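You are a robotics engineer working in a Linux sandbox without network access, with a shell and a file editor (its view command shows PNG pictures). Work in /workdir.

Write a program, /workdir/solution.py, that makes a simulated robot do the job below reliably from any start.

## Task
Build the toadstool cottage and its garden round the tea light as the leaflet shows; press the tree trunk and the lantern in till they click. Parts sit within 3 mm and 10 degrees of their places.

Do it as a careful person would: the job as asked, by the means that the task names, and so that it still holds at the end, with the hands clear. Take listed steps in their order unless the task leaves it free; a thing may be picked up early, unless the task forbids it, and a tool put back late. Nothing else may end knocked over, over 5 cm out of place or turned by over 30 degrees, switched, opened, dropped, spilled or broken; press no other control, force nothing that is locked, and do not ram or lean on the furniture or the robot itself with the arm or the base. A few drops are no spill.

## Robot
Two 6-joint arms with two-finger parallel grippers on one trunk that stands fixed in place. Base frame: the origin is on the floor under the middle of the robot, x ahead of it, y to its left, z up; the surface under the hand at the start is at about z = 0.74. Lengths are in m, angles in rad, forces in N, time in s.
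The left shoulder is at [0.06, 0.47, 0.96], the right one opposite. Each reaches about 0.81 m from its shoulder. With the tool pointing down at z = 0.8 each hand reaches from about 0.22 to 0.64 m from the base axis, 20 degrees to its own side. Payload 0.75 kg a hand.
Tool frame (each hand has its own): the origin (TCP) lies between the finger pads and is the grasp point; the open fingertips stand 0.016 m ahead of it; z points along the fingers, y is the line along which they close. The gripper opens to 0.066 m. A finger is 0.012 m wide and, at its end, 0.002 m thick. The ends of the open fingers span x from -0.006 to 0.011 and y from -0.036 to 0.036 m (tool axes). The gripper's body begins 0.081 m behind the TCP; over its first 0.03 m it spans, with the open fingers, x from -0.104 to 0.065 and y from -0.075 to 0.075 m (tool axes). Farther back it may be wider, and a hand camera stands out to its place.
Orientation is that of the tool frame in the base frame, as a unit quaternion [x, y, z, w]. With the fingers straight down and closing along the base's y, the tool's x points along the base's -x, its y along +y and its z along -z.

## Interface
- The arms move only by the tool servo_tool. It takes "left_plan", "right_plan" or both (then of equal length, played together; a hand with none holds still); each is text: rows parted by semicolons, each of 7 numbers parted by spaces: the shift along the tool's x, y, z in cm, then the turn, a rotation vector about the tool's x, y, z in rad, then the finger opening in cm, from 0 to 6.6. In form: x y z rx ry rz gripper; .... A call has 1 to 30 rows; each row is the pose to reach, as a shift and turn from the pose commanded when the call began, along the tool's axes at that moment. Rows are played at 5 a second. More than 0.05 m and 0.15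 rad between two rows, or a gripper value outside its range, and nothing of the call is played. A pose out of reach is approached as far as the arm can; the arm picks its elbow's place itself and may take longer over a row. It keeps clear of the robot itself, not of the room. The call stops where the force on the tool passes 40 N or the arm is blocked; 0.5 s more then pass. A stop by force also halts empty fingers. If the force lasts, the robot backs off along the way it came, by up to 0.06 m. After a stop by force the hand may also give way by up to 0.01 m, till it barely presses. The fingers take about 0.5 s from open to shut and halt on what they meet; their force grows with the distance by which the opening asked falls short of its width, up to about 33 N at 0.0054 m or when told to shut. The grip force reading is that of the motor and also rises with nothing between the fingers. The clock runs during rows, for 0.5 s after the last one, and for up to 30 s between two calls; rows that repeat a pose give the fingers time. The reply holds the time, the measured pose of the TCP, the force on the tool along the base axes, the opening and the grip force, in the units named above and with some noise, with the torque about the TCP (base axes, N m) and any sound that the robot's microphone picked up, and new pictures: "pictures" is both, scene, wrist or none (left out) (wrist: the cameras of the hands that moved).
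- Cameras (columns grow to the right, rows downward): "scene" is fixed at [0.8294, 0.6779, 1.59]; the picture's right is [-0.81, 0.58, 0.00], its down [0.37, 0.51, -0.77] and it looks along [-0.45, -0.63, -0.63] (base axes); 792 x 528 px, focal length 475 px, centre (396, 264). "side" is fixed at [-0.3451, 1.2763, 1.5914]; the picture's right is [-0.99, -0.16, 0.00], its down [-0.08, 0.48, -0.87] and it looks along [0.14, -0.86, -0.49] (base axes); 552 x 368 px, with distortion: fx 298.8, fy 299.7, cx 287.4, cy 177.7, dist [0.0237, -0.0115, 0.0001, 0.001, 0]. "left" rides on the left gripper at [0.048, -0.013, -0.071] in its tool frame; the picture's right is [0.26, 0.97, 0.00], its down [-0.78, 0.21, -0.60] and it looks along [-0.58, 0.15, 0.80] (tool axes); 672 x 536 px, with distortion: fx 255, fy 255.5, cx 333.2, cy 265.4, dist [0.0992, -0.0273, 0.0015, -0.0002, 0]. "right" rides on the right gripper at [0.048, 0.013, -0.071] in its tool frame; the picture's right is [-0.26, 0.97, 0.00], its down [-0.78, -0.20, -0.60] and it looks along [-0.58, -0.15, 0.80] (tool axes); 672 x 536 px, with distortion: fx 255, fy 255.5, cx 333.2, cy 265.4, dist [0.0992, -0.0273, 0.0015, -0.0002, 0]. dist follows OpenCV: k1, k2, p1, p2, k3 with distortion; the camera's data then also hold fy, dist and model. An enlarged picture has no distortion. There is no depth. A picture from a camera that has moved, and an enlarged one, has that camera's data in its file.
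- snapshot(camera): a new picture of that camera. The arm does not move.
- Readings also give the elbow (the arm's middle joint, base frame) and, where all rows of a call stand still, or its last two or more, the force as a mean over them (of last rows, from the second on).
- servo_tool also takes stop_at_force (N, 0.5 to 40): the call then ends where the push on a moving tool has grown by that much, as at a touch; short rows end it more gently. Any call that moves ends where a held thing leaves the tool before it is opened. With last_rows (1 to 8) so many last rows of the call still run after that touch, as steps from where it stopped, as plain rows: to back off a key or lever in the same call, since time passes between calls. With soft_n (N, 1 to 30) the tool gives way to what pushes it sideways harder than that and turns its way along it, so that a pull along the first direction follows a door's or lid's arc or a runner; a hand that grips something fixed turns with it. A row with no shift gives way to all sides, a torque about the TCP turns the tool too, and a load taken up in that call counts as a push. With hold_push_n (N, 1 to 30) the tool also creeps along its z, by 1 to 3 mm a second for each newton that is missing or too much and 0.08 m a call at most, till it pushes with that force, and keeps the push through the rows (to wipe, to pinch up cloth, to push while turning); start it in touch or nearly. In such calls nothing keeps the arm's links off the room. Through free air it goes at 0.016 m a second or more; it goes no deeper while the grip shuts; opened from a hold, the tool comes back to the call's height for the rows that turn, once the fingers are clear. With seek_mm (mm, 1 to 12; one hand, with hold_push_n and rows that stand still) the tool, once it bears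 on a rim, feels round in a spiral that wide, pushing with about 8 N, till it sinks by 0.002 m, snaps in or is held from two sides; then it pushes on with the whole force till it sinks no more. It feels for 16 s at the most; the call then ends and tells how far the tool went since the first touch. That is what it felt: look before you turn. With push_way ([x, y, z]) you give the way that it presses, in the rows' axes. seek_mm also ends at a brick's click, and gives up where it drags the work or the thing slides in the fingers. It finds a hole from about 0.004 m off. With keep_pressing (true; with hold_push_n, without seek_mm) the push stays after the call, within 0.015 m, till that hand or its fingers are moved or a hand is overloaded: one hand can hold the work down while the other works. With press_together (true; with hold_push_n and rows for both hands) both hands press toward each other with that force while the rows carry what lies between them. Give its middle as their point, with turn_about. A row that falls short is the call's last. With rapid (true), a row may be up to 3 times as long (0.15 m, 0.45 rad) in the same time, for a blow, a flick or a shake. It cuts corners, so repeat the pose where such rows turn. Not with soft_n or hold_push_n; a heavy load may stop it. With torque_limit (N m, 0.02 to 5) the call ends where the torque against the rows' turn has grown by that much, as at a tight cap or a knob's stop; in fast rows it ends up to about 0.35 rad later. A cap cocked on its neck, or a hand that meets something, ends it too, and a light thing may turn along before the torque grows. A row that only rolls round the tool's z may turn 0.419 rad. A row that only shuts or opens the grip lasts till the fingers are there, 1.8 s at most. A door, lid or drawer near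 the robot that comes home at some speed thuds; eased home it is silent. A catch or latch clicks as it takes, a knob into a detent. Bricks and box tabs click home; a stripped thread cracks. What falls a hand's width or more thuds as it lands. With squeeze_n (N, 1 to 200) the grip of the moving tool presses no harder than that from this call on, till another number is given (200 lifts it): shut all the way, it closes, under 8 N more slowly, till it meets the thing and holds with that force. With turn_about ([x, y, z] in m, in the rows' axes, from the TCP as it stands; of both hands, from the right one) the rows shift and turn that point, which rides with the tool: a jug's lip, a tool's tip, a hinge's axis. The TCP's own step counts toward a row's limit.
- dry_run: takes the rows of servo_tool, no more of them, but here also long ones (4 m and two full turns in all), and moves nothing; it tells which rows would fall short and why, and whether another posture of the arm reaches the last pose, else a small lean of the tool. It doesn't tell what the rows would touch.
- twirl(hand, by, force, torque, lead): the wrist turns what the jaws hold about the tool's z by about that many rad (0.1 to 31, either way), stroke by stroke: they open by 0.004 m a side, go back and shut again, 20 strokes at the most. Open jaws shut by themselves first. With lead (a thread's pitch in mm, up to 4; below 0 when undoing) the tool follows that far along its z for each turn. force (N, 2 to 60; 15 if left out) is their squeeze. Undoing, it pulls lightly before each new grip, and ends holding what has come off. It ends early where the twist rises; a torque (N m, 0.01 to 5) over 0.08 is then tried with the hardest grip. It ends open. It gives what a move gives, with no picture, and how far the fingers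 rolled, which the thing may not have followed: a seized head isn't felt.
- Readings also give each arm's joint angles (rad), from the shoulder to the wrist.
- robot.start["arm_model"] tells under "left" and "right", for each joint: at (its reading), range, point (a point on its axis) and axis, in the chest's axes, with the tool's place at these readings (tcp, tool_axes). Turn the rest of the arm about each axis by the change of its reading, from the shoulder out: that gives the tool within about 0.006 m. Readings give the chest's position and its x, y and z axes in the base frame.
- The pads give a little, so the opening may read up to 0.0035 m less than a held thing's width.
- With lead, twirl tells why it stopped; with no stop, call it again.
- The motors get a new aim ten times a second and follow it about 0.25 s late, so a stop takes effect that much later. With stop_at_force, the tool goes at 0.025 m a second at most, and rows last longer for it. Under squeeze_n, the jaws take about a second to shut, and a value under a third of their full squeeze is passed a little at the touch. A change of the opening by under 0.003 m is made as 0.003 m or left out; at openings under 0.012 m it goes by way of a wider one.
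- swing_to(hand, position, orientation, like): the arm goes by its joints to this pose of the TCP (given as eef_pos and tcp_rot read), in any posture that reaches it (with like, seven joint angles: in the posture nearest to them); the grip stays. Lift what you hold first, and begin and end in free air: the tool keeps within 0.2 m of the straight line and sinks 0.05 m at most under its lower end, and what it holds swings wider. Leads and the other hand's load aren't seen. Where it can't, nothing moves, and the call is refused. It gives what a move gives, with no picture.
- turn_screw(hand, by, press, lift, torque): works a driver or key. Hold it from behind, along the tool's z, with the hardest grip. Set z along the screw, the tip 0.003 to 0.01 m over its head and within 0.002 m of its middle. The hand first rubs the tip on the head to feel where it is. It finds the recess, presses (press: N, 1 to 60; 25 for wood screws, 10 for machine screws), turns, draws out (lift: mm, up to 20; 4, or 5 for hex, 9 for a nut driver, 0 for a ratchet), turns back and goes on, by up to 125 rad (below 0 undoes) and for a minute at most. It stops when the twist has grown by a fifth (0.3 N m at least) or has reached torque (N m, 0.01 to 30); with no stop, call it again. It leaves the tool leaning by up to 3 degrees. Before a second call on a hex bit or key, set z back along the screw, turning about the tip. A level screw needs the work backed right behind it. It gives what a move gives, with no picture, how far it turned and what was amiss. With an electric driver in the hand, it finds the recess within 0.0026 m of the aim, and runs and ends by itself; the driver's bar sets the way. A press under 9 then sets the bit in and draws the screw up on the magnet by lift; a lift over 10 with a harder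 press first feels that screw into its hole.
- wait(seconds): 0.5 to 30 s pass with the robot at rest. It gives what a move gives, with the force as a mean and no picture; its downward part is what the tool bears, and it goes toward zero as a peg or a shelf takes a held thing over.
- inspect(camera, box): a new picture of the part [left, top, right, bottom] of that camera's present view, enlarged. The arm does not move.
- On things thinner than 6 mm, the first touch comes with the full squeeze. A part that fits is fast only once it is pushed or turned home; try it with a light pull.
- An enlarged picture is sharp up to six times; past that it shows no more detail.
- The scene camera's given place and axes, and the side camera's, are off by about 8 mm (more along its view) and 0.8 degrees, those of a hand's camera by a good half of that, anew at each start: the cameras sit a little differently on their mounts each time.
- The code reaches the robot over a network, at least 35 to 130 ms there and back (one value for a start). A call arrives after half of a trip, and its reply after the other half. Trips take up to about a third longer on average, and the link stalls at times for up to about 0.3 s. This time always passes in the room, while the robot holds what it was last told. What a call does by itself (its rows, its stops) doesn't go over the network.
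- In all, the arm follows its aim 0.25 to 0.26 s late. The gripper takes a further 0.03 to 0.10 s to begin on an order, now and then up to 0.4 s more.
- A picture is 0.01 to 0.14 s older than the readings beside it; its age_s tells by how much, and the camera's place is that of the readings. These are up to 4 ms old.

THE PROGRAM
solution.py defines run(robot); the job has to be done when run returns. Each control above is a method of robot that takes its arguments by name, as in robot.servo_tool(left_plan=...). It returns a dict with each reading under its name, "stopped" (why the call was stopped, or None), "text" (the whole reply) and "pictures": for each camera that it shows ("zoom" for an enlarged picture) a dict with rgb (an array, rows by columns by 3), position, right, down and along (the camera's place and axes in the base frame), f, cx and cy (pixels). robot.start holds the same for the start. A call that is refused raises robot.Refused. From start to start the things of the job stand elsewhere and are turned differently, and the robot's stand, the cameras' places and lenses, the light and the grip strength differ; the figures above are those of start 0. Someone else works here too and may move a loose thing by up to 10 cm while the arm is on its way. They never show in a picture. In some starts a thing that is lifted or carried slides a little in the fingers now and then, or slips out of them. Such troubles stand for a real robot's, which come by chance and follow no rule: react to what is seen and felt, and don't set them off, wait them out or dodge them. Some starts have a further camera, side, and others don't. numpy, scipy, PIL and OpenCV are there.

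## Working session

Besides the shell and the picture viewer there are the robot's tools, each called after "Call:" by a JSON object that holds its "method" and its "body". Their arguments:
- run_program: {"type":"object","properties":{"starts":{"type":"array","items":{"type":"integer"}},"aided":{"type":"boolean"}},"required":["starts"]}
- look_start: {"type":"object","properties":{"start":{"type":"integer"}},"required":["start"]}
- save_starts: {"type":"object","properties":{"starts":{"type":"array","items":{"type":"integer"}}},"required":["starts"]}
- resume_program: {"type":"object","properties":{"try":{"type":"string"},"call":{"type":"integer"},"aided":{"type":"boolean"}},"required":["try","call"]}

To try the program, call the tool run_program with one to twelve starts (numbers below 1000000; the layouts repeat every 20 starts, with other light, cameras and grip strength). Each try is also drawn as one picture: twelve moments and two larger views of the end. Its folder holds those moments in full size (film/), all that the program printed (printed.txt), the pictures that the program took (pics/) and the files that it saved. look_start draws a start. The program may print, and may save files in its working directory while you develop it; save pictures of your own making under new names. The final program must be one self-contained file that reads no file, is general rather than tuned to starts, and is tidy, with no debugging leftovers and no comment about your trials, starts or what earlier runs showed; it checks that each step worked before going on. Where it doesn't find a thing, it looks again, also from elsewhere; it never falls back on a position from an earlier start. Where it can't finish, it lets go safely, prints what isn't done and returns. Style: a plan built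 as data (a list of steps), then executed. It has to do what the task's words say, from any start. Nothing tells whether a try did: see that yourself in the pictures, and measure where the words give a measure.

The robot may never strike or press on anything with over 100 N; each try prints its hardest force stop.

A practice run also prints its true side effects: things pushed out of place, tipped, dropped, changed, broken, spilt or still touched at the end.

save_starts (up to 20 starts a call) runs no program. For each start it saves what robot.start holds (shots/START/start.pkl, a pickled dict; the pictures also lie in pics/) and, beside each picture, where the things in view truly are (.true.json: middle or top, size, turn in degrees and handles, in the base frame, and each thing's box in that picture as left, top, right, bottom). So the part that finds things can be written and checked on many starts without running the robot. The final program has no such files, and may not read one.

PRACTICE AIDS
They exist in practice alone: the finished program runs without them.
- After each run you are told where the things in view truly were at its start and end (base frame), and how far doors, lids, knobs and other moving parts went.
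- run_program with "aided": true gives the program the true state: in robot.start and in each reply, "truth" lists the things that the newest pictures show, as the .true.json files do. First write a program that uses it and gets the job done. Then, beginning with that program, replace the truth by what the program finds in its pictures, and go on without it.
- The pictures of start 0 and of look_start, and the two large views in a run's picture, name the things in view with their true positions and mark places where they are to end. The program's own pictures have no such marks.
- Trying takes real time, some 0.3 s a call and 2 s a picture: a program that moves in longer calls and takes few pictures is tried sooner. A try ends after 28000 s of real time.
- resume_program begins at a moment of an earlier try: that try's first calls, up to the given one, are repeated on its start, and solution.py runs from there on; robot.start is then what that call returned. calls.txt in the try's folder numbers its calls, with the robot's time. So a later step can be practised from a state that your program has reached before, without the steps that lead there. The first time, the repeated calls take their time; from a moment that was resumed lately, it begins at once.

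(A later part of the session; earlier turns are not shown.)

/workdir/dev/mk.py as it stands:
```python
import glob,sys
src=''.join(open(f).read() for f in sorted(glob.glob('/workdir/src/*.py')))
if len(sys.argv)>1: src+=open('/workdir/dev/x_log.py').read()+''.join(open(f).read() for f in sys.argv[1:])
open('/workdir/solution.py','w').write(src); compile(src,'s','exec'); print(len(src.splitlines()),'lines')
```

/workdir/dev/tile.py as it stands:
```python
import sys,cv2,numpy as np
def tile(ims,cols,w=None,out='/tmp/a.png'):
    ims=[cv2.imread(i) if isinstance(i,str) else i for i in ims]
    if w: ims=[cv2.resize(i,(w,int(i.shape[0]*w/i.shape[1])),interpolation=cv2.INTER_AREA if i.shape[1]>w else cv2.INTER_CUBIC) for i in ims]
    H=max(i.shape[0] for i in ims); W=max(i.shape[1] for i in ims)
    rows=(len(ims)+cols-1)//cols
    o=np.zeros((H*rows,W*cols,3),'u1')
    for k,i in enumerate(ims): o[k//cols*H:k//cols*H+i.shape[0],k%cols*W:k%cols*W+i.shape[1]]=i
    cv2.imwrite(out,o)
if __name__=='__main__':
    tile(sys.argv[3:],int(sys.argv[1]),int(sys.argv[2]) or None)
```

```bash
cd /workdir; cat dev/x_debug.py dev/x_log.py dev/x_drop.py dev/t_fall.py dev/t_fallplan.py dev/rep2.py dev/rep.py dev/sv.py dev/off.py
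```

```text
import traceback, os, copy, sys
DBG=dict(n=0,robot=None,t0=time.time())
def P(*a): print(f"[{DBG['robot'].n-1}]",*a,flush=True)
def mmdeg(d): return 'd(%5.1f %5.1f %5.1f)mm (%5.1f %5.1f %5.1f)deg'%(*(d[3:]*1e3),*(d[:3]/DEG))
def overlay(view,bodies,others,label):
    im=view.rgb[:,:,::-1].copy()
    for b in bodies:
        e=find_edges(view,b,1e-3,others)
        if e is not None:
            for p,s,ql in zip(view.project(e.points),e.support,e.quality):
                cv2.circle(im,tuple(np.int32(p*8)),11,(0,255,0) if s>0.5 else (0,200,255) if s>0.25 else (0,0,255) if ql>0.25 else (255,0,255),-1,cv2.LINE_AA,3)
    im=cv2.resize(im,(504,402),interpolation=cv2.INTER_AREA); cv2.putText(im,label,(5,20),0,0.6,(0,0,255),2); return im
def wrap(cls,name):
    def deco(f):
        old=getattr(cls,name); setattr(cls,name,lambda s,*a,**k:f(old,s,*a,**k))
    return deco
@wrap(Crew,'measure')
def _(old,s,thing,views,*a,**k):
    T0=thing.T.copy(); fit=None
    try: fit=old(s,thing,views,*a,**k)
    finally:
        DBG['n']+=1; n=DBG['n']; others=s.world.screens(thing.centre,[thing])
        zs=[v for v in views if v.lens is None][-2:] if thing.name!='base' else views[-4:][::2]
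        zs=zs if len(zs)>1 else views[-2:]
        if fit: P(f'  m{n} {thing.name} s={fit.score:.2f} n={fit.count}',mmdeg(difference(thing.T,T0)),'doubt %.2f'%(doubt_of(fit.information)*1e3)) if thing.host is None and thing.name!='base' or fit.score<0.6 or norm(difference(thing.T,T0)[3:])>0.4e-3 else 0
        else: P(f'  m{n} {thing.name} FAILED')
        cv2.imwrite(f'm{n:03d}.jpg',np.hstack([overlay(v,[thing],others,f'm{n} {thing.name}') for v in zs]),[1,85])
        note(DBG['robot'],'measure',n=n,name=thing.name,T0=T0,T=thing.T,views=[(v.T,getattr(v,'call',None)) for v in views],world=[(t.name,t.T) for t in s.world.things],screens=[[(b.shape is FINGER,b.shape is PALM,b.T) for b in v.screens] for v in views],balance=[v.balance for v in views])
    return fit
@wrap(Crew,'anchor')
def _(old,s,views,thing):
    T0=views[0].T; old(s,views,thing); d=apply(views[0].T@inverse(T0),thing.centre)-thing.centre; d=d@T0[:3,:3]
    if norm(d[:2])>0.25e-3: P('    anchor',d*1e3)
@wrap(Fitting,'sight')
def _(old,s):
    old(s); d=difference(s.part.T,s.goal); P('    height %.1f aside %.2f turn %.1f'%(s.height*1e3,norm(sideways(d[3:],s.axis))*1e3,norm(d[:3])/DEG))
@wrap(Arm,'press')
def _(old,s,force,point):
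    p0=apply(s.tool,PAD); old(s,force,point); P('  press',force,'F',s.force,'M',s.torque,'moved',(apply(s.tool,PAD)-p0)*1e3,'lag',(s.aim-s.angles+sag(s.angles))*1e3)
@wrap(Arm,'correct')
def _(old,s,*a):
    DBG['corr']=DBG.get('corr',0)+1; old(s,*a)
@wrap(Arm,'settle')
def _(old,s,step,point,axis,tol):
    DBG['corr']=0; local=apply(inverse(s.tool),point); old(s,step,point,axis,tol); P('  settle',s.side,mmdeg(step),'x%d'%DBG['corr'],'left',(point+step[3:]-apply(s.tool,local))*1e3)
@wrap(Arm,'slide')
def _(old,s,shift,point,*a,**k):
    local=apply(inverse(s.tool),point); old(s,shift,point,*a,**k); P('  slide',s.side,shift*1e3,'short',(point+shift-apply(s.tool,local))*1e3,'F',s.force)
@wrap(Arm,'play')
def _(old,s,aims,span=None,**k):
    try: old(s,aims,span,**k)
    finally:
        extra={a:b for a,b in s.reply.items() if 'sound' in a or 'heard' in a}
        lines=[l for l in s.reply['text'].splitlines() if not l.startswith(('clock','left_','right_','chest','stops so far','left j','right j'))]
        if lines or extra: P('  TEXT',lines,extra)
    if span is not None and span==0: P('  fingers',s.side,'span %.1f opening %.1f'%(span*1e3,s.opening*1e3),'grip',s.reply[s.side+'_gripper_force'])
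@wrap(Arm,'look')
def _(old,s):
    v=old(s)
    if len(s.calibration.samples)>11 and (not v.sighting or not v.sighting.placed): P('  look',s.side,'NO GRID' if not v.sighting else 'unplaced')
    return v
@wrap(View,'__init__')
def _(old,s,picture,T):
    old(s,picture,T); s.call=picture.get('call')
@wrap(Handler,'grasp')
def _(old,s,arm,thing,hold,*more):
    P('PICK',thing.name,arm.side,thing.centre*1e3,'tilt %.0f'%np.degrees(np.arccos(min(1,-hold.tool[2,2]))),'w %.1f open %.1f'%(hold.width*1e3,hold.opening*1e3),'q',arm.calibration.angles(hold.tool))
    try: old(s,arm,thing,hold,*more)
    except Surprise as e: P('SURPRISE',e); raise
    P('  held',mmdeg(difference(arm.grip,inverse(hold.tool)@hold.pose.T@pose(inverse(hold.pose.T)[:3,:3]@hold.pose.T[:3,:3]))) if thing.kind.turns==1 else '', 'pad in thing',apply(inverse(arm.grip),PAD)*1e3)
@wrap(Handler,'hold_for')
def _(old,s,arm,poses):
    h=old(s,arm,poses); P('PLACE',arm.held.name,h.pose.T[:3,3]*1e3,'tilt %.0f drop %.0f open %.1f'%(np.degrees(np.arccos(min(1,-h.tool[2,2]))),h.pose.drop*1e3,h.opening*1e3),'q',arm.calibration.angles(h.tool)); return h
def state_of(b):
    things=b.world.things
    st=DBG['robot'].start; first={k:v for k,v in st.items() if k!='pictures'}|dict(pictures={c:{a:v for a,v in p.items() if a!='rgb'} for c,p in st['pictures'].items()})
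    return dict(first=first,call=DBG['robot'].last_move,things=[(t.name,t.T,things.index(t.host) if t.host else None) for t in things],seats=[t.seat for t in things],mat=b.world.mat,leaflets=[x.shape.points for x in b.world.leaflets],
        arms=[dict(aim=a.aim,aim_known=a.aim_known,pull=a.pull,span=a.span,mat_colours=a.mat_colours,cal=a.calibration.__dict__|dict(samples=[x.__dict__ for x in a.calibration.samples])) for a in b.arms])
def restore(b,st):
    b.world=World(st['mat'],[Body(Shape([solid('white',p/MM)]),np.eye(4)) for p in st['leaflets']]); b.world.things=[Thing(n,T) for n,T,_ in st['things']]
    for t,(_,_,h) in zip(b.world.things,st['things']): t.host=None if h is None else b.world.things[h]
    for k,t in enumerate(b.world.things): t.seat=st['seats'][k] if 'seats' in st else inverse(t.host.T)@t.T if t.host else None
    for a,d in zip(b.arms,st['arms']):
        cal=d.pop('cal'); a.__dict__.update(d); a.calibration.__dict__.update(cal); a.calibration.samples=[Sighting(**x) for x in cal['samples']]
@wrap(Builder,'build')
def _(old,s,step):
    before=[t for t in s.world.things if t.host]; k=len(before)
    if not os.path.exists(f'state{k:02d}.pkl') or k==0: pickle.dump(state_of(s),open(f'state{k:02d}.pkl','wb'))
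    P('=====',k,step.part,'real %.0f'%(time.time()-DBG['t0']),'clock',max(a.reply['clock'] for a in s.arms)); old(s,step)
    pickle.dump(state_of(s),open(f'state{k+1:02d}.pkl','wb'))
@wrap(World,'join')
def _(old,s,t,host,seats):
    d=min((difference(inverse(host.T)@t.T,t.kind.nearest(T,inverse(host.T)@t.T)) for T in seats),key=lambda d:norm(d[3:])); P('SEATED',t.name,mmdeg(d)); old(s,t,host,seats)
_print=print
def print(*a,**k):
    _print(*a,**k)
    if a and str(a[0]).startswith('Looking') and not isinstance(sys.exc_info()[1],Mishap): _print('Error',traceback.format_exc()[-1500:])
@wrap(World,'update')
def _(old,s,*a):
    T0={t:t.T for t in s.things}; old(s,*a)
    P('CONFIRM',DBG.pop('conf',[]))
    P('SURVEY',99+DBG['rounds'],'new:',[(t.name,np.round(t.centre*1e3).tolist(),round(angle_between(t.T[:3,2],UP)/DEG)) for t in s.things if t not in T0] if T0 else len(s.things),'lack',[k for k in KINDS if len(s.named(k))<KINDS[k].count],'moved',[(t.name,round(float(norm(t.T[:3,3]-T0[t][:3,3]))*1e3,1)) for t in s.things if t in T0 and norm(t.T[:3,3]-T0[t][:3,3])>1.5e-3])
@wrap(Builder,'recover')
def _(old,s):
    if DBG.get('skip'): DBG['skip']-=1
    else: old(s)
@wrap(Crew,'survey')
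def _(old,s):
    if DBG.get('skip'): DBG['skip']-=1; return
    DBG['rounds']=DBG.get('rounds',0)+1
    if DBG['rounds']>MAXROUNDS: raise RuntimeError('too many rounds')
    pickle.dump(state_of(s),open(f'state{99+DBG["rounds"]}.pkl','wb'))
    old(s)
_fb=fit_body
@wrap(World,'confirm')
def _(old,s,thing,views):
    global fit_body
    T0=thing.T; got=[]
    fit_body=lambda *a,**k:(got.append(_fb(*a,**k)),got[-1])[1]
    try: r=old(s,thing,views)
    finally: fit_body=_fb
    if thing.host or not r: DBG.setdefault('conf',[]).append('%s %.2f/%d %.1f'%(thing.name,got[0].score,got[0].count,norm(got[0].T[:3,3]-T0[:3,3])*1e3))
    return r
MAXROUNDS=8
_run=run
RESUME=None; UNTIL=99
def run(robot):
    DBG['robot']=robot=Logged(robot)
    try:
        if RESUME is None and UNTIL==99: _run(robot)
        else:
            if RESUME:
                first=pickle.load(open(f'/workdir/runs/{RESUME[0]}/state{RESUME[1]:02d}.pkl','rb')).get('first') or pickle.load(open(f'/workdir/runs/{RESUME[0]}/log.pkl','rb'))[3]
                for c,p in first['pictures'].items(): p['rgb']=np.zeros((536,672,3),'u1')
                now=robot.start; robot.start=first; b=Builder(robot)
                for a in b.arms: a.read(now)
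                restore(b,pickle.load(open(f'/workdir/runs/{RESUME[0]}/state{RESUME[1]:02d}.pkl','rb'))); b.surveys=1
            else: b=Builder(robot)
            if RESUME: DBG['skip']=2
            b.work(PLAN[:UNTIL]); P('UNDONE',[st.part for st in PLAN if b.lacking(st)])
    except Exception as e: print(''.join(l for l in traceback.format_tb(e.__traceback__) if 'in _\n' not in l and 'lambda' not in l and 'in run' not in l).replace('~','').replace('^',''),repr(e))
    P('END real %.0f'%(time.time()-DBG['t0']))
    print(' '*1500+'.')

import pickle, time
class Logged:
    def __init__(s,robot):
        s.robot=robot; s.start=robot.start; s.Refused=robot.Refused; s.f=open('log.pkl','wb'); s.n=0; s.put('start',{},robot.start,0)
    def put(s,name,kw,r,dt):
        d={k:v for k,v in r.items() if k!='pictures'}
        d['pictures']={c:{a:b for a,b in p.items() if a!='rgb'} for c,p in (r.get('pictures') or {}).items()}
        for p in (r.get('pictures') or {}).values(): p['call']=s.n
        pickle.dump((s.n,name,kw,d,dt),s.f); s.f.flush(); s.last_move=s.n if 'left_opening' in r else s.last_move; s.n+=1
    def __getattr__(s,name):
        def call(**kw):
            t=time.time(); r=getattr(s.robot,name)(**kw); s.put(name,kw,r,time.time()-t); return r
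        return call
def note(robot,tag,**data):
    with open('notes.pkl','ab') as f: pickle.dump((robot.n-1,tag,data),f)
np.set_printoptions(precision=2,suppress=True,linewidth=200)

DROP=dict(rng=None,armed=False,stuck=0,built=-1)
MAXROUNDS=40
@wrap(Builder,'build')
def _(old,s,step):
    if DROP['rng'] is None: DROP['rng']=np.random.default_rng(int(abs(s.world.things[0].T[0,3])*1e7))
    k=sum(bool(t.host) for t in s.world.things)
    if DROP.get('k')!=k: DROP['k']=k; DROP['armed']=DROP['rng'].random()<(0.3 if step.part=='spot' else 0.55)
    DROP['step']=step
    old(s,step)
@wrap(Fitting,'enter')
def _(old,s):
    if DROP['armed']:
        DROP['armed']=False; a=s.arm; r=DROP['rng']
        a.slide(s.axis*r.uniform(0,0.02)+sideways(r.normal(size=3),s.axis)*0.003,s.foot,4*MM)
        a.play([a.aim]*3,span=s.hold.opening); a.held=None; P('DROPPED',s.part.name); a.slide(s.axis*0.025,s.foot,4*MM)
        raise Mishap('DROP '+s.part.name)
    old(s)
@wrap(Crew,'survey')
def _(old,s):
    k=sum(bool(t.host) for t in s.world.things); DROP['stuck']=DROP['stuck']+1 if k<=DROP['built'] else 0; DROP['built']=k
    if DROP['stuck']>3 and 'step' in DROP:
        st=DROP['step']; P('GIVEN UP',st.part); DROP['stuck']=0
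        PLAN[:]=[x for x in PLAN if x is not st and x.host!=st.part and not (st.part=='wall' and x.part=='spot')]
    old(s)
"""t_fall.py run k last : update from the survey that ends at call last, starting from state k"""
from sv import *
run,k,last=sys.argv[1],int(sys.argv[2]),int(sys.argv[3])
b,views=later_survey(run,k,last); W=b.world
old=World.recognise
def rec(s,kind,rests,place,*a):
    t=time.time(); f=old(s,kind,rests,place,*a); print('  rec',[n for n in KINDS if KINDS[n] is kind],place*1e3,'%.2f/%d'%(f.score,f.count),apply(f.T,kind.shape.centre)*1e3,'tilt %.0f'%(angle_between(f.T[:3,2],UP)/DEG),'%.0fs'%(time.time()-t),flush=True); return f
World.recognise=rec
t=time.time(); vol=Volume(views,WORKSPACE,0.125); print('volume',time.time()-t); before=list(W.things); W.update(vol,views); print('all',time.time()-t)
print('lack',[k for k in KINDS if len(W.named(k))<KINDS[k].count],'built',[t.name for t in W.things if t.host])
ims=[]
for t in W.things:
    if t not in before:
        o=W.screens(t.centre,[t]); print('new',t.name,t.centre*1e3); ims+=[show_edges(v,t,o,px=300,size=max(t.shape.radius*2.6,0.06),label=t.name) for v in best_views(views,t.centre,4,o)]
if len(sys.argv)>4:
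    p=np.array(eval(sys.argv[4]))*MM; ims+=[upright(v,p,0.12,300).rgb[:,:,::-1] for v in best_views(views,p,8)]
if ims: ims+=[ims[0]*0]*(-len(ims)%4); cv2.imwrite('/tmp/a.png',np.vstack([np.hstack(ims[i:i+4]) for i in range(0,len(ims),4)]))
pickle.dump([(t.name,t.T,W.things.index(t.host) if t.host else None,t.seat) for t in W.things],open('/tmp/w_fall.pkl','wb'))
from off import *
run,k,part=sys.argv[1],int(sys.argv[2]),sys.argv[3]
b=offline(run,k); W=b.world; st=pickle.load(open('/tmp/w_fall.pkl','rb')); W.things=[Thing(n,T) for n,T,_,_ in st]
for t,(_,_,h,seat) in zip(W.things,st): t.host=None if h is None else W.things[h]; t.seat=seat
step=[s for s in PLAN if s.part==part][0]; t=time.time(); p,leg=b.choose(step,seat_poses(step,b.vacancies(step)))
print(leg.arm.side,leg.cost,[(h.pose.final,h.pose.axis,'tilt %.0f'%np.degrees(np.arccos(-h.tool[2,2])),h.width,h.opening) for h in leg.holds],time.time()-t)
# rep2.py RUN [starts] : drops and what followed
import sys,glob,re
for d in sorted(glob.glob(f'/workdir/runs/{sys.argv[1]}_start*'),key=lambda d:int(d.split('start')[1])):
    if sys.argv[2:] and d.split('start')[1] not in sys.argv[2:]: continue
    t=open(d+'/printed.txt').read().splitlines(); print('##',d.split('/')[-1]); seg=[]; ok=[]
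    def flush(done):
        if not seg: return
        if done and len(seg)<=2 and seg[0].startswith('DROP'): ok.append(seg[0][5:])
        elif any(not s.startswith(('once','SURP')) for s in seg):
            out=[]
            for s in seg:
                k=re.sub(r'S\d+@\d+ ','',s)
                if not any(k==re.sub(r'S\d+@\d+ ','',o) for o in out[-2:]): out.append(s)
            print('  ',' | '.join(out)[:900],'=> '+(done or 'END'))
        seg.clear()
    for l in t:
        n=l.split()[0] if l.split() else ''
        if 'DROPPED' in l: seg.append('DROP '+l.split('DROPPED ')[1])
        elif l.startswith('Looking anew') and 'DROP' not in l: seg.append(l[17:70].replace('the ',''))
        elif l.startswith('Once more'): seg.append('once '+l[14:50].replace('the ',''))
        elif ' SURVEY ' in l and seg:
            m=re.search(r'SURVEY (\d+) new: (.*) lack (.*) moved',l); seg.append(f"S{m[1]}@{n[1:-1]} "+re.sub(r"\.0|[' ]",'',m[2])[1:-1]+(' LACK'+m[3].replace("'",'') if m[3]!='[]' else ''))
        elif 'GIVEN UP' in l: flush(l.split('] ')[1])
        elif 'SEATED' in l: flush('seated '+l.split('SEATED ')[1].split(' d(')[0])
    flush(''); print('   fine:',', '.join(ok))
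# rep.py RUN : short report of every start of a run
import sys,glob,re
for d in sorted(glob.glob(f'/workdir/runs/{sys.argv[1]}_start*'),key=lambda d:int(d.split('start')[1])):
    t=open(d+'/printed.txt').read().splitlines(); out=[]; cur=''
    for l in t:
        if '=====' in l: cur=l.split('=====')[1].split('real')[0].strip(); at=l.split()[0]
        elif re.search(r'^(Once more|Looking anew|Not done|The cottage)|Error|UNDONE|SURPRISE',l): out.append(f'   {at if cur else ""} {cur}: {l[:130]}')
        elif "lack [" in l and "lack []" not in l: out.append('   '+l[:160])
    n=sum('SEATED' in l for l in t); end=[l for l in t if 'END real' in l]
    print(d.split('/')[-1],'seated',n,end[-1] if end else ''); 
    prev=None
    for o in out:
        key=re.sub(r'\[\d+\]','',o)
        if key!=prev: print(o)
        else: print('      again')
        prev=key
"""replays a later survey of a run"""
from off import *
def later_survey(run,k,last):
    """state k, and the survey whose last call is `last`"""
    b=offline(run,k); L=logs.load(run); views=[]; n=last; recs=[]
    while n>0 and L[n][1]!='inspect' and len(recs)<24:
        if L[n][3]['pictures']: recs.append(L[n])
        n-=1
    for rec in recs[::-1]:
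        for a in b.arms:
            if a.side in rec[3]['pictures']:
                logs.rgb(rec[3]['pictures'][a.side]); a.read(rec[3]); views.append((a,a.look()))
    return b,[a.locate(v) for a,v in views]
"""an offline Builder from a saved state"""
from lib import *
_dbg=open('/workdir/dev/x_debug.py').read(); exec(_dbg[_dbg.index('def restore('):_dbg.index("@wrap(Builder,'build')")])
def offline(run,k,call=None):
    L=logs.load(run) if call else None; st=pickle.load(open(f'/workdir/runs/{run}/state{k:02d}.pkl','rb')).get('first') or L[0][3]
    for p in st['pictures'].values(): p['rgb']=np.zeros((536,672,3),'u1')
    class R: start=st
    b=Builder(R); restore(b,pickle.load(open(f'/workdir/runs/{run}/state{k:02d}.pkl','rb'))); b.surveys=1
    for a in b.arms:
        a.angles=a.aim.copy()
        if call: a.read(L[call][3]); a.aim=a.angles-sag(a.angles)
        def play(aims,span=None,a=a,**k): print(a.side,len(aims),'rows',aims[-1], a.calibration.tool(aims[-1])[:3,3]); a.aim=aims[-1]; a.angles=a.aim+sag(a.aim)
        a.play=play
    return b
```

```bash
cd /workdir; dev/py dev/mk.py; ls runs | sed 's/_start.*//' | uniq -c | tail -12; du -sh runs; df -h /workdir | tail -1; for r in 023 024 025 026; do dev/py dev/rep.py $r; done 2>&1 | cut -c1-170 | head -150
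```

```text
2417 lines
      1 017
      1 018
      1 019
      1 020
      1 021
     12 022
      8 023
      8 024
     12 025
     12 026
     12 027
      1 good
22G	runs
/dev/vda        252G   24G   58G  29% /
023_start2 seated 0 
023_start5 seated 0 
023_start14 seated 0 
023_start15 seated 0 
   [32] SURVEY new: 20 lack ['wall'] moved []
023_start16 seated 0 
023_start17 seated 0 
023_start18 seated 0 
023_start19 seated 0 
024_start20 seated 17 [923] END real 3071
   [841] 16 lantern: The cottage and its garden are built.
024_start21 seated 16 [1086] END real 3453
   [180] 4 window: Looking anew, as the right arm was stopped: a pose is out of reach.
   [290] 6 spot: Once more, as the spot has shifted in the fingers.
      again
   [443] 7 spot: Once more, as the spot has shifted in the fingers.
   [443] 7 spot: Looking anew, as the spot can't be put there as it is held.
   [795] 13 small tier: Looking anew, as the trunk is not where it was expected.
   [1008] 16 lantern: The cottage and its garden are built.
024_start22 seated 15 [1034] END real 3409
   [263] 5 roof: Looking anew, as the roof is not where it was expected.
   [412] 8 spot: Once more, as the spot has shifted in the fingers.
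   [491] 9 spot: Looking anew, as the spot is not in its seat.
   [716] 13 small tier: Once more, as the trunk is not where it was expected.
      again
   [716] 13 small tier: Looking anew, as the trunk is not where it was expected.
   [955] 16 lantern: The cottage and its garden are built.
024_start23 seated 19 [1047] END real 3495
   [608] 13 small tier: Looking anew, as the small tier is not where it was expected.
   [968] 13 trunk: Looking anew, as there is no way to take the trunk to its place.
   [996] SURVEY new: [('large tier', [536.0, -4.0, 40.0]), ('medium tier', [536.0, -4.0, 64.0])] lack ['trunk'] moved [('block', 2.4), ('spot', 1.5), ('spot', 1.8)
   [996] 13 trunk: Looking anew, as the trunk has not been found.
   [1021] SURVEY new: [('medium tier', [536.0, -4.0, 64.0])] lack ['trunk'] moved [('roof', 1.5), ('block', 1.7)]
   [1021] 13 trunk: Looking anew, as the trunk has not been found.
   [1047] SURVEY new: [('medium tier', [536.0, -4.0, 56.0])] lack ['trunk'] moved []
   [1047] 13 trunk: Looking anew, as the trunk has not been found.
   [1047] 13 trunk:  RuntimeError('too many rounds')
024_start24 seated 16 [1108] END real 3646
   [246] 5 roof: Looking anew, as the roof is not in its seat.
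   [538] 11 large tier: Once more, as the large tier doesn't go into its seat.
   [538] 11 large tier: Looking anew, as the large tier can't be put there as it is held.
   [774] 13 small tier: Once more, as the small tier has shifted in the fingers.
   [774] 13 small tier: Looking anew, as the small tier can't be put there as it is held.
   [871] 13 small tier: Looking anew, as the trunk is not where it was expected.
   [1037] 16 lantern: The cottage and its garden are built.
024_start28 seated 17 [888] END real 3197
   [259] 5 roof: Looking anew, as the roof is not where it was expected.
   [805] 16 lantern: The cottage and its garden are built.
024_start31 seated 17 [902] END real 3160
   [69] 1 wall: Looking anew, as the wall is not where it was expected.
   [458] 10 trunk: Once more, as the trunk has shifted in the fingers.
   [802] 16 lantern: The cottage and its garden are built.
024_start33 seated 13 [856] END real 2668
   [530] 9 spot: Looking anew, as a pose is out of the left arm's reach.
   [793] 13 small tier: Looking anew, as the trunk is not where it was expected.
   [793] 13 small tier:     raise LinAlgError("SVD did not converge")
   [793] 13 small tier:  LinAlgError('SVD did not converge')
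025_start25 seated 17 [999] END real 2906
   [658] 13 small tier: Once more, as the small tier has shifted in the fingers.
      again
   [658] 13 small tier: Looking anew, as the small tier can't be put there as it is held.
   [923] 16 lantern: The cottage and its garden are built.
025_start26 seated 9 [598] END real 2196
   [418] 9 spot: Looking anew, as there is no way to take the spot to its place.
      again
      again
      again
      again
      again
      again
      again
   [598] 9 spot:  RuntimeError('too many rounds')
025_start27 seated 16 [971] END real 3105
   [736] 16 lantern: Looking anew, as the left arm was stopped: stopped in row 9 (left hand): the arm was blocked (hand on the other arm); the commande
   [736] 16 lantern: Looking anew, as the left arm was stopped: stopped in row 7 (left hand): the arm was blocked (hand on the other arm); the commande
   [771] 16 lantern: Looking anew, as the right arm was stopped: stopped in row 4 (right hand): the held thing left the tool; the commanded pose is now
   [771] 16 lantern: Looking anew, as the base has not been found again.
      again
      again
      again
      again
      again
   [771] 16 lantern:  RuntimeError('too many rounds')
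025_start29 seated 17 [1009] END real 3013
   [286] 6 spot: [289] SURPRISE the spot lies otherwise than it seemed
   [434] 9 spot: Looking anew, as the spot can't be put there as it is held.
   [628] 12 medium tier: Once more, as the medium tier has shifted in the fingers.
   [833] 15 fence: Looking anew, as the fence can't be put there as it is held.
   [937] 16 lantern: The cottage and its garden are built.
025_start30 seated 17 [950] END real 2845
   [651] 13 small tier: Looking anew, as the small tier can't be put there as it is held.
   [799] 15 fence: [825] SURPRISE the fence lies otherwise than it seemed
      again
   [865] 16 lantern: The cottage and its garden are built.
025_start32 seated 17 [1194] END real 4031
   [264] 5 roof: Looking anew, as the roof is not where it was expected.
   [823] 16 lantern: Looking anew, as the left arm was stopped: stopped in row 5 (left hand): the held thing left the tool; the commanded pose is now t
   [897] 16 lantern: Looking anew, as the right arm was stopped: stopped in row 3 (right hand): the held thing left the tool; the commanded pose is now
      again
   [1014] 16 lantern: Looking anew, as the right arm was stopped: stopped in row 5 (right hand): the held thing left the tool; the commanded pose is now
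   [1068] 16 lantern: Looking anew, as the right arm was stopped: stopped in row 4 (right hand): the held thing left the tool; the commanded pose is now
   [1123] 16 lantern: The cottage and its garden are built.
025_start34 seated 17 [923] END real 2704
   [123] 2 door: Once more, as the door has shifted in the fingers.
   [829] 16 lantern: The cottage and its garden are built.
025_start35 seated 17 [971] END real 3044
   [792] 16 lantern: Looking anew, as there is no way to take the lantern to its place.
      again
      again
   [871] 16 lantern: The cottage and its garden are built.
025_start36 seated 16 [1269] END real 3902
   [270] 5 roof: Looking anew, as the base is not where it was expected.
   [662] 13 small tier: Once more, as the small tier has shifted in the fingers.
   [856] 16 lantern: Looking anew, as the right arm was stopped: stopped in row 5 (right hand): the held thing left the tool; the commanded pose is now
   [937] 16 lantern: Looking anew, as the right arm was stopped: stopped in row 4 (right hand): the held thing left the tool; the commanded pose is now
   [996] 16 lantern: Looking anew, as the right arm was stopped: stopped in row 5 (right hand): the held thing left the tool; the commanded pose is now
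   [1070] 16 lantern: Looking anew, as the right arm was stopped: stopped in row 3 (right hand): the held thing left the tool; the commanded pose is now
   [1128] 16 lantern: Looking anew, as the right arm was stopped: stopped in row 4 (right hand): the held thing left the tool; the commanded pose is now
      again
      again
   [1243] 16 lantern:  RuntimeError('too many rounds')
025_start37 seated 17 [872] END real 2928
   [799] 16 lantern: The cottage and its garden are built.
025_start38 seated 11 [743] END real 2624
   [185] 4 window: Once more, as the window has shifted in the fingers.
   [483] 11 large tier: Looking anew, as the right arm was stopped: stopped in row 12 (right hand): the held thing left the tool; the commanded pose is no
   [552] 11 large tier: [572] SURPRISE the large tier lies otherwise than it seemed
   [552] 11 large tier: Looking anew, as there is no way to take the large tier to its place.
      again
      again
      again
      again
      again
      again
   [743] 11 large tier:  RuntimeError('too many rounds')
025_start39 seated 17 [1361] END real 4132
   [412] 8 spot: Looking anew, as the spot is not where it was expected.
   [500] 9 spot: Once more, as the spot has shifted in the fingers.
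      again
      again
   [500] 9 spot: Looking anew, as the spot has shifted in the fingers.
   [1054] 15 fence: Looking anew, as the fence can't be put there as it is held.
   [1099] 15 fence: [1101] SURPRISE the fence lies otherwise than it seemed
   [1285] SURVEY new: [] lack ['spot'] moved [('rack', 2.7)]
   [1285] 16 spot: Looking anew, as the spot has not been found.
   [1310] SURVEY new: [] lack ['spot'] moved [('rack', 2.7), ('small tier', 1.6)]
   [1310] 16 spot: Looking anew, as the spot has not been found.
   [1335] SURVEY new: [] lack ['spot'] moved [('rack', 2.0), ('small tier', 1.5)]
   [1335] 16 spot: Looking anew, as the spot has not been found.
   [1361] SURVEY new: [] lack ['spot'] moved [('rack', 2.0)]
```

```bash
cd /workdir; dev/py dev/rep.py 026 2>&1 | cut -c1-150; ls runs/026_start40 | head -30 | tr '\n' ' '; ls runs/good; grep -h "left the tool" runs/02[2-6]*/printed.txt | grep Looking | wc -l
```

```text
026_start40 seated 17 [983] END real 2970
   [411] 8 spot: Once more, as the spot has shifted in the fingers.
   [621] 13 small tier: Once more, as the small tier has shifted in the fingers.
      again
   [621] 13 small tier: Looking anew, as the small tier can't be put there as it is held.
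   [800] 15 fence: Looking anew, as the fence is not where it was expected.
   [913] 16 lantern: The cottage and its garden are built.
026_start43 seated 17 [905] END real 2716
   [233] 5 roof: Looking anew, as the roof is not where it was expected.
   [773] 16 lantern: Looking anew, as the right arm was stopped: stopped in row 1 (right hand): the force on the tool passed its limit at 40 N (the re
   [813] 16 lantern: The cottage and its garden are built.
026_start45 seated 17 [1055] END real 3098
   [125] 2 door: Once more, as the door has shifted in the fingers.
   [549] 10 trunk: Once more, as the trunk has shifted in the fingers.
   [628] 11 large tier: Looking anew, as the large tier is not where it was expected.
   [971] 16 lantern: The cottage and its garden are built.
026_start46 seated 17 [905] END real 2760
   [519] 11 large tier: Once more, as the large tier has shifted in the fingers.
   [661] 14 fence: Once more, as the fence has shifted in the fingers.
   [724] 15 fence: [750] SURPRISE the fence lies otherwise than it seemed
      again
   [724] 15 fence: Looking anew, as the left arm was stopped: stopped in row 24 (left hand): the held thing left the tool; the commanded pose is now 
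   [829] 16 lantern: The cottage and its garden are built.
026_start47 seated 17 [855] END real 2694
   [778] 16 lantern: The cottage and its garden are built.
026_start49 seated 17 [1015] END real 3044
   [429] 9 spot: Looking anew, as the spot can't be put there as it is held.
   [563] 11 large tier: Looking anew, as the large tier is not where it was expected.
   [595] 11 large tier: Once more, as the large tier has shifted in the fingers.
   [827] 14 fence: Once more, as the fence has shifted in the fingers.
   [939] 16 lantern: The cottage and its garden are built.
026_start51 seated 5 [510] END real 1820
   [268] 5 roof: Once more, as the roof has shifted in the fingers.
   [268] 5 roof: Looking anew, as the right arm was stopped: stopped in row 4 (right hand): the held thing left the tool; the commanded pose is now
   [351] SURVEY new: [] lack ['roof', 'window'] moved []
   [351] 4 window: Looking anew, as the window has not been found.
   [376] SURVEY new: [] lack ['roof', 'window'] moved [('rack', 2.4)]
   [376] 4 window: Looking anew, as the window has not been found.
   [402] SURVEY new: [] lack ['roof', 'window'] moved [('rack', 1.9)]
   [402] 4 window: Looking anew, as the window has not been found.
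   [428] SURVEY new: [] lack ['roof', 'window'] moved []
   [428] 4 window: Looking anew, as the window has not been found.
   [454] SURVEY new: [] lack ['roof', 'window'] moved [('block', 2.4)]
   [454] 4 window: Looking anew, as the window has not been found.
   [479] SURVEY new: [] lack ['roof', 'window'] moved [('block', 1.6)]
   [479] 4 window: Looking anew, as the window has not been found.
   [505] SURVEY new: [('door', [593.0, 490.0, 5.0])] lack ['roof', 'window'] moved [('rack', 3.0)]
   [505] 3 door: [507] SURPRISE the door lies otherwise than it seemed
   [505] 3 door: Looking anew, as the door is not where it was expected.
   [505] 3 door:  RuntimeError('too many rounds')
026_start52 seated 17 [874] END real 2795
   [674] 15 fence: Looking anew, as the fingers have not closed on the fence.
   [794] 16 lantern: The cottage and its garden are built.
026_start55 seated 17 [1016] END real 3066
   [480] 9 spot: Looking anew, as the spot can't be put there as it is held.
   [699] 12 medium tier: Looking anew, as the medium tier is not where it was expected.
   [862] 15 fence: [885] SURPRISE the fence lies otherwise than it seemed
      again
   [927] 16 lantern: The cottage and its garden are built.
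026_start56 seated 11 [1415] END real 4247
    : Looking anew, as the base has not been found.
      again
      again
      again
   [133] SURVEY new: 15 lack ['base', 'trunk', 'fence', 'spot'] moved []
   [133] 0 tea light: Looking anew, as the base has not been found.
   [158] SURVEY new: [('base', [533.0, 51.0, 13.0]), ('rack', [600.0, -177.0, 7.0]), ('wall', [542.0, 363.0, 23.0]), ('tea light', [392.0, 400.0, 8.0]
   [158] 0 tea light: [160] SURPRISE the tea light lies otherwise than it seemed
      again
      again
      again
   [158] 0 tea light: Looking anew, as the tea light is not where it was expected.
   [200] SURVEY new: [('rack', [597.0, -182.0, 14.0]), ('wall', [543.0, 362.0, 24.0]), ('tea light', [391.0, 401.0, 9.0]), ('small tier', [505.0, 305.
   [200] 0 tea light: Once more, as the tea light doesn't go into its seat.
      again
      again
   [200] 0 tea light: Looking anew, as the tea light doesn't go into its seat.
   [1157] 6 spot: [1160] SURPRISE the spot lies otherwise than it seemed
   [1199] 7 spot: [1203] SURPRISE the spot lies otherwise than it seemed
   [1199] 7 spot: Once more, as the spot has shifted in the fingers.
   [1292] 9 spot: [1296] SURPRISE the spot lies otherwise than it seemed
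   [1373] 11 large tier: Looking anew, as the right arm was stopped: stopped in row 4 (right hand): the held thing left the tool; the commanded pose i
   [1373] 11 large tier:  RuntimeError('too many rounds')
026_start58 seated 17 [1201] END real 3365
   [745] 14 fence: Once more, as the fence has shifted in the fingers.
   [745] 14 fence: Once more, as the fence doesn't go into its seat.
   [983] 16 lantern: Looking anew, as the lantern is not where it was expected.
   [983] 16 lantern: Looking anew, as the fingers don't get round the lantern.
   [1084] 16 lantern: [1104] SURPRISE the lantern lies otherwise than it seemed
   [1084] 16 lantern: The cottage and its garden are built.
026_start59 seated 17 [1195] END real 3551
   [258] 5 roof: Looking anew, as the roof is not where it was expected.
   [372] 7 spot: Looking anew, as the left arm was stopped: stopped in row 4 (left hand): the held thing left the tool; the commanded pose is now t
   [535] 9 spot: Looking anew, as the spot is not where it was expected.
   [772] 12 medium tier: Once more, as the medium tier has shifted in the fingers.
   [834] 13 small tier: Once more, as the small tier has shifted in the fingers.
   [834] 13 small tier: Looking anew, as the left arm was stopped: stopped in row 10 (left hand): the held thing left the tool; the commanded pose is 
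   [1120] 16 lantern: The cottage and its garden are built.
calls.txt film film.png log.pkl m001.jpg m002.jpg m003.jpg m004.jpg m005.jpg m006.jpg m007.jpg m008.jpg m009.jpg m010.jpg m011.jpg m012.jpg m013.jpg m014.jpg m015.jpg m016.jpg m017.jpg m018.jpg m019.jpg m020.jpg m021.jpg m022.jpg m023.jpg m024.jpg m025.jpg m026.jpg state00.pkl
state01.pkl
state02.pkl
state03.pkl
state04.pkl
state05.pkl
state06.pkl
state07.pkl
state08.pkl
state09.pkl
state10.pkl
state11.pkl
state12.pkl
state13.pkl
state14.pkl
state15.pkl
state16.pkl
state17.pkl
state18.pkl
state19.pkl
26
```

```bash
cd /workdir; dev/py dev/rep2.py 027 2>&1 | cut -c1-700
```

```text
## 027_start61
   left arm was stopped: stopped in row 13 (left han | S103@297  | DROP window | S104@362 (window,[483,-90,74],44) => seated window
   spot is not in its seat. | S107@746  => seated spot
   fine: tea light, door, roof, spot, large tier, small tier, lantern
## 027_start62
   DROP window | S102@291 (window,[606,13,50],54) | there is no way to take window to its place. | S103@317  => GIVEN UP window
   DROP spot | S107@657  LACK[window, spot] | spot has not been found. | S108@682 (spot,[655,121,10],114) LACK[window] | there is no way to take spot to its place. | S109@706  LACK[window] | fingers don't get round spot. => GIVEN UP spot
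   DROP fence | S113@1181 (fence,[558,-10,24],94) LACK[window] | fence is not in its seat. | S114@1267 (fence,[559,-10,24],92) LACK[window] => seated fence
   fence is not where it was expected. | S115@1365 (spot,[582,36,87],37),(spot,[607,8,91],35),(spot,[609,62,91],35) LACK[window, fence] | fence has not been found. | S116@1391 (fence,[762,129,-8],60) LACK[window] | there is no way to take fence to its place. | S117@1416  LACK[window, fence] | fence has not been found. | S118@1440 (fence,[762,116,-6],60) LACK[window] | there is no way to take fence to its place. => GIVEN UP fence
   fine: window, large tier, lantern
## 027_start64
   DROP roof | base has not been found again. | S105@403 (roof,[468,82,51],52),(block,[515,-232,8],4) => seated roof
   DROP large tier | S107@840 (largetier,[498,14,28],180) | large tier can't be taken in right way. | S108@940  => GIVEN UP large tier
   medium tier is not in its seat. | S112@1316  | medium tier is not where it was expected. | S113@1406 (mediumtier,[552,4,48],0) | medium tier is not in its seat. | S114@1457  => GIVEN UP medium tier
   DROP fence | S116@1733 (fence,[507,118,36],37) | there is no way to take fence to its place. | S117@1758  => GIVEN UP fence
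   lantern has not clicked. | S121@1906  => seated lantern
   fine: tea light, trunk
## 027_start66
   DROP window | S103@342 (window,[542,48,73],46) | window is not where it was expected. | S104@401 (window,[469,182,7],90) => seated window
   spot has not been found. | S109@953  LACK[spot] | S112@1029 (spot,[607,-239,21],74) | there is no way to take spot to its place. => GIVEN UP spot
   small tier can't be put there as it is held. | S115@1371  LACK[spot] | DROP small tier | S116@1417 (smalltier,[552,-129,12],0) LACK[spot] => seated small tier
   DROP fence | S117@1508  LACK[fence, spot] | once base is not where it was expecte | once fence has shifted in fingers | fence can't be put there as it is held. | S118@1590 (fence,[382,-156,4],93),(fence,[473,-23,31],12) LACK[spot] | right arm was stopped: stopped in row 6 (right ha | S119@1632 (spot,[393,-51,10],179),(fence,[382,-156,4],92) LACK[spot] | once right arm was stopped: stopped i | fence can't be put there as it is held. | S120@1696 (fence,[441,-51,28],7),(spot,[463,-51,20],5) LACK[roof, fence, spot] => seated fence
   roof has not been found. => GIVEN UP roof
   once wall is not where it was expecte | wall is not where it was expected. | S122@1802 (wall,[473,97,34],21),(window,[495,112,30],20) LACK[roof, window, fence, spot] | once wall doesn't go into its seat. | wall doesn't go into its seat. | S123@2420 (window,[382,-162,33],2),(window,[357,-119,32],178),(spot,[463,-50,20],20) LACK[roof, fence, spot] | once wall doesn't go into its seat. | wall doesn't go into its seat. => END
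   fine: tea light, wall, roof, spot, spot, spot, medium tier
## 027_start67
   spot is not where it was expected. | S101@63 (window,[294,217,11],1),(window,[364,90,10],179) LACK[spot] => seated tea light
   right arm was stopped: stopped in row 8 (right ha | S104@382 (roof,[459,-144,25],0),(rack,[540,279,8],1) LACK[spot] | DROP roof | S105@431 (roof,[408,85,51],52),(rack,[218,-411,-13],32),(fence,[540,-105,22],0) LACK[spot] => seated roof
   spot has not been found. | S107@729 (spot,[480,110,91],63) => seated spot
   DROP trunk | S108@822  LACK[trunk, spot] | spot has not been found. | S109@848 (trunk,[490,6,46],0) LACK[spot] | S110@873 (spot,[699,-171,99],57) | spot is not where it was expected. | S111@907  => GIVEN UP spot
   DROP large tier | S114@1076 (largetier,[447,-63,8],180) LACK[spot] | large tier can't be taken in right way. | S115@1167  LACK[spot] => GIVEN UP large tier
   medium tier is not in its seat. | S119@1553  LACK[spot] => GIVEN UP medium tier
   fine: wall, window, spot, trunk, lantern
## 027_start68
   spot has not been found. | S109@803 (spot,[477,106,9],96) => seated spot
   DROP small tier | S111@1119 (smalltier,[553,-61,8],118) | there is no way to take small tier to its place. | S112@1145  => GIVEN UP small tier
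   DROP fence | S116@1341  LACK[fence] | fence has not been found. => GIVEN UP fence
   fine: tea light, wall, door, window, roof, spot, spot, spot, trunk
## 027_start70
   spot is not where it was expected. | S104@443 (spot,[639,398,0],178) | DROP spot | S105@520 (spot,[441,-120,9],93) => seated spot
   DROP fence | S106@887 (fence,[476,-22,34],13) | left arm was stopped: stopped in row 5 (left hand | S107@953 (fence,[359,-140,3],91) => seated fence
   fine: window, window, roof
## 027_start71
   window is not where it was expected. | S103@287 (window,[353,-142,7],89) | DROP window | S104@337 (window,[496,-76,50],149),(window,[383,8,10],178) => seated window
   there is no way to take window to its place. | S105@429  => GIVEN UP window
   DROP fence | S115@1249  LACK[window, fence] | fence has not been found. | S116@1274 (fence,[445,-34,38],1) LACK[window] => seated fence
   fine: tea light, wall, roof, spot, spot, medium tier, fence
## 027_start73
   DROP window | S102@280 (window,[537,48,48],3),(window,[332,-121,10],180) | window is not in its seat. | S103@397  LACK[window] | window lies otherwise than it seemed. => seated window
   window has not been found. | S105@525  LACK[window] | S107@575 (window,[542,59,53],1) => seated window
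   DROP spot | S109@930  LACK[spot] | once spot has shifted in fingers. | spot can't be put there as it is held. | S110@1061  LACK[spot] => seated spot
   spot has not been found. | S111@1135  LACK[spot] | S114@1212 (spot,[601,-235,32],80) | spot is not where it was expected. => GIVEN UP spot
   DROP trunk | S116@1289 (trunk,[604,-114,6],93) LACK[spot] | there is no way to take trunk to its place. | S117@1315  LACK[spot] => GIVEN UP trunk
   fence is not where it was expected. | S120@1491 (fence,[379,-176,4],90),(spot,[761,-221,99],52) => seated fence
   fine: wall, spot, lantern
## 027_start74
   DROP window | S103@335 (window,[483,-72,27],90) | there is no way to take window to its place. | S104@361  => GIVEN UP window
   DROP spot | S108@648  LACK[spot] | spot has not been found. => GIVEN UP spot
   large tier is not where it was expected. | S113@831 (largetier,[349,149,8],1) LACK[spot] => seated large tier
   DROP fence | S115@1101 (window,[483,-72,27],89),(spot,[753,-197,84],54) LACK[fence] | fence has not been found. | S116@1127  LACK[fence, spot] | S117@1153 (window,[483,-72,27],89) LACK[fence, spot] | fence has not been found. | S118@1178  LACK[fence, spot] => GIVEN UP fence
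   fine: wall, door, small tier
## 027_start76
   DROP window | S103@334 (window,[538,96,53],138) | window is not in its seat. | S104@420 (window,[542,109,71],6) => seated window
   there is no way to take window to its place. | S105@496 (window,[537,96,52],41) | S106@520 (window,[537,96,52],140) | there is no way to take window to its place. | S107@546 (window,[537,96,52],40) | S108@571 (window,[537,96,52],39) | there is no way to take window to its place. => GIVEN UP window
   DROP large tier | S111@1023 (largetier,[503,36,28],180) LACK[window] | large tier can't be taken in right way. | S112@1112 (spot,[504,132,71],68),(spot,[532,121,94],39) LACK[window, spot] | once roof is not where it was expecte | roof is not where it was expected. | S113@1181 (spot,[508,143,51],98),(roof,[529,101,56],120),(window,[541,60,53],175) LACK[spot] | there is no way to take roof to its place. | S114@1207 (spot,[544,129,91],56) LACK[window, spot] => GIVEN UP roof
   large tier can't be taken in right way. | S116@1323 (window,[538,96,52],147),(spot,[504,163,10],180),(spot,[576,209,10],179),(spot,[544,127,90],55) LACK[roof] | S117@1410 (window,[541,59,52],78),(spot,[544,127,91],58),(spot,[576,210,10],179) LACK[roof] | large tier can't be taken in right way. | S118@1506 (spot,[576,209,9],175) LACK[roof, window] => GIVEN UP large tier
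   DROP medium tier | S120@1645 (mediumtier,[676,56,-2],180) LACK[roof, window] | there is no way to take medium tier to its place. | S121@1671  LACK[roof, tea light, window] | tea light has not been found. | S122@1696 (roof,[527,132,72],66),(spot,[576,209,10],179) LACK[tea light, window] => GIVEN UP tea light
   there is no way to take medium tier to its place. => END
   fine: wall, door, trunk
## 027_start77
   DROP door | S101@158  LACK[door] | door has not been found. | S102@184 (window,[442,293,10],1),(door,[508,74,45],180) | there is no way to take door to its place. | S103@208 (window,[315,-267,10],0),(spot,[372,120,10],4) | S104@234 (window,[442,293,11],1),(window,[315,-267,10],0) | there is no way to take door to its place. => GIVEN UP door
   spot is not where it was expected. | S108@719 (spot,[461,-45,9],99) LACK[door] | DROP spot | S109@785 (spot,[492,213,10],180) LACK[door] => seated spot
   once roof is not where it was expecte | roof is not where it was expected. | S114@1527 (roof,[554,197,22],135),(spot,[529,225,10],180) LACK[door, spot] | there is no way to take roof to its place. | S115@1553 (door,[508,74,45],0) LACK[spot] | S116@1579  LACK[spot] | there is no way to take roof to its place. => GIVEN UP roof
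   fine: spot, spot, medium tier, fence, lantern
```

```bash
cd /workdir; cat dev/logs.py dev/lib.py | head -80; for f in runs/02[2-6]*/printed.txt; do grep -B6 "Looking anew.*left the tool" $f | grep -v "^--" | awk -v f=$f '{a[NR]=$0} END{if(NR) print "## " f}'; done
```

```text
import pickle, glob, cv2, numpy as np, os
def load(run):
    """list of (n,name,kw,reply) with picture paths attached"""
    out=[]; f=open(f'/workdir/runs/{run}/log.pkl','rb')
    try:
        while 1: out.append(pickle.load(f))
    except EOFError: pass
    files=sorted(glob.glob(f'/workdir/runs/{run}/pics/*.png'))
    groups={}
    for p in files:
        b=os.path.basename(p)[:-4].split('_'); groups.setdefault(int(b[0]),{})[b[1]]=p
    gs=[groups[k] for k in sorted(groups)]; i=0
    for rec in out:
        d=rec[3]
        if d['pictures']:
            while set(gs[i])!=set(d['pictures']): i+=1
            for c in d['pictures']: d['pictures'][c]['path']=gs[i][c]
            i+=1
    return out
def rgb(p):
    p['rgb']=cv2.imread(p['path'])[:,:,::-1].copy(); return p
def notes(run):
    out=[]; f=open(f'/workdir/runs/{run}/notes.pkl','rb')
    try:
        while 1: out.append(pickle.load(f))
    except EOFError: pass
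    return out
"""loads the src modules into one namespace"""
import glob,sys,os,pickle,json,time
sys.path.insert(0,'/workdir/dev')
for _f in sorted(glob.glob('/workdir/src/*.py')): exec(compile(open(_f).read(),_f,'exec'))
from tile import tile
import logs
np.set_printoptions(precision=2,suppress=True,linewidth=200)
KIND={'electric tea light':'tea light','cottage wall':'wall','brown door panel':'door','blue window panel':'window','red toadstool roof':'roof','white roof spot':'spot','large tree tier':'large tier','medium tree tier':'medium tier','small tree tier':'small tier','white fence':'fence','tree trunk':'trunk'}
def truth(start): return json.load(open(f'/workdir/shots/{start%20}/pics/000_scene.true.json'))['things']
def all_truth(start):
    out=[]
    for f in sorted(glob.glob(f'/workdir/shots/{start%20}/pics/*.true.json')):
        for t in json.load(open(f))['things']:
            if not any(o['name']==t['name'] and np.allclose(o['centre'],t['centre'],atol=2e-3) for o in out): out.append(t)
    return out
def origin(start):
    """base centre on the mat top, in the robot's frame"""
    t=[t for t in all_truth(start) if t['name']=='tree trunk'][0]['centre']
    return np.array([round(t[0]-0.12+0.05,3),round(t[1]+0.3,3),0.749])
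def truth_pose(t,o):
    k=KIND[t['name']]; yaw=t['yaw']*DEG+(np.pi/2 if k in('wall','window','fence') else -np.pi/2 if k=='door' else 0)
    return k,pose(rot_z(yaw),np.r_[t['centre'][:2],t['foot_top_z'][0]]-o)
def upright(v,P,size,px=400):
    P=np.array(P,float); z=P-v.eye; d=norm(z); z/=d; x=np.cross(z,UP) if abs(z[2])<0.97 else np.cross(np.cross(z,[0,-1.,0]),z); x=unit(x); y=np.cross(z,x)
    w=View(dict(right=[1,0,0],down=[0,1,0],along=[0,0,1],position=[0,0,0],rgb=np.zeros((px,px,3),'u1'),f=px*d/size,cx=px/2,cy=px/2),pose(np.c_[x,y,z],v.eye))
    uv=np.stack(np.meshgrid(np.arange(px),np.arange(px)),-1).reshape(-1,2)
    w.rgb=sample(v.rgb,v.project(w.eye+w.rays(uv)).reshape(px,px,2),cv2.INTER_CUBIC); w.balance=v.balance; return w
def draw(v,bodies,im=None,col=(0,255,0),r=7,sp=5):
    im=v.rgb[:,:,::-1].copy() if im is None else im
    for b in bodies:
        P=b.shape.outline(inverse(v.T)@b.T,sp/v.focal[0])[0]
        for p in v.project(apply(b.T,P)): cv2.circle(im,tuple(np.int32(p*8)),r,col,-1,cv2.LINE_AA,3)
    return im
def closeups():
    V=pickle.load(open('/workdir/dev/V.pkl','rb')); o=origin(0)
    return [(n,side,View(logs.rgb(dict(p)),shifted(T,-o))) for n,side,p,T in V]
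def show_edges(v,b,others=(),reach=1e-3,px=380,size=None,label=None):
    w=upright(v,b.centre,size or b.shape.radius*2.1,px); im=w.rgb[:,:,::-1].copy(); e=find_edges(v,b,reach,others)
    if e is not None:
        for p,q,s,ql in zip(w.project(e.points),w.project(e.points+e.outward*e.offset[:,None]),e.support,e.quality):
            cv2.circle(im,tuple(np.int32(p*8)),9,(0,255,0) if s>0.5 else (0,200,255) if s>0.25 else (0,0,255) if ql>0.25 else (255,0,255),-1,cv2.LINE_AA,3)
            if ql>0.25: cv2.line(im,tuple(np.int32(p*8)),tuple(np.int32(q*8)),(255,255,0),1,cv2.LINE_AA,3)
    if label is not None: cv2.putText(im,str(label),(5,20),0,0.6,(0,0,255),2)
    return im
SHAPES={k:v.shape for k,v in KINDS.items()}
def survey_views(run,n=24):
    """replays the survey pictures of a run: arms, {side: views}"""
    L=logs.load(run); st=L[0][3]
    for p in st['pictures'].values(): logs.rgb(p)
    class R: start=st
    arms={s:Arm(R,s) for s in('left','right')}; V={s:[] for s in arms}
    for rec in L[1:]:
        for s in arms:
## runs/022_start0/printed.txt
## runs/022_start11/printed.txt
## runs/022_start3/printed.txt
## runs/022_start4/printed.txt
## runs/025_start27/printed.txt
## runs/025_start32/printed.txt
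## runs/025_start36/printed.txt
## runs/025_start38/printed.txt
## runs/026_start46/printed.txt
## runs/026_start51/printed.txt
## runs/026_start56/printed.txt
## runs/026_start59/printed.txt
```

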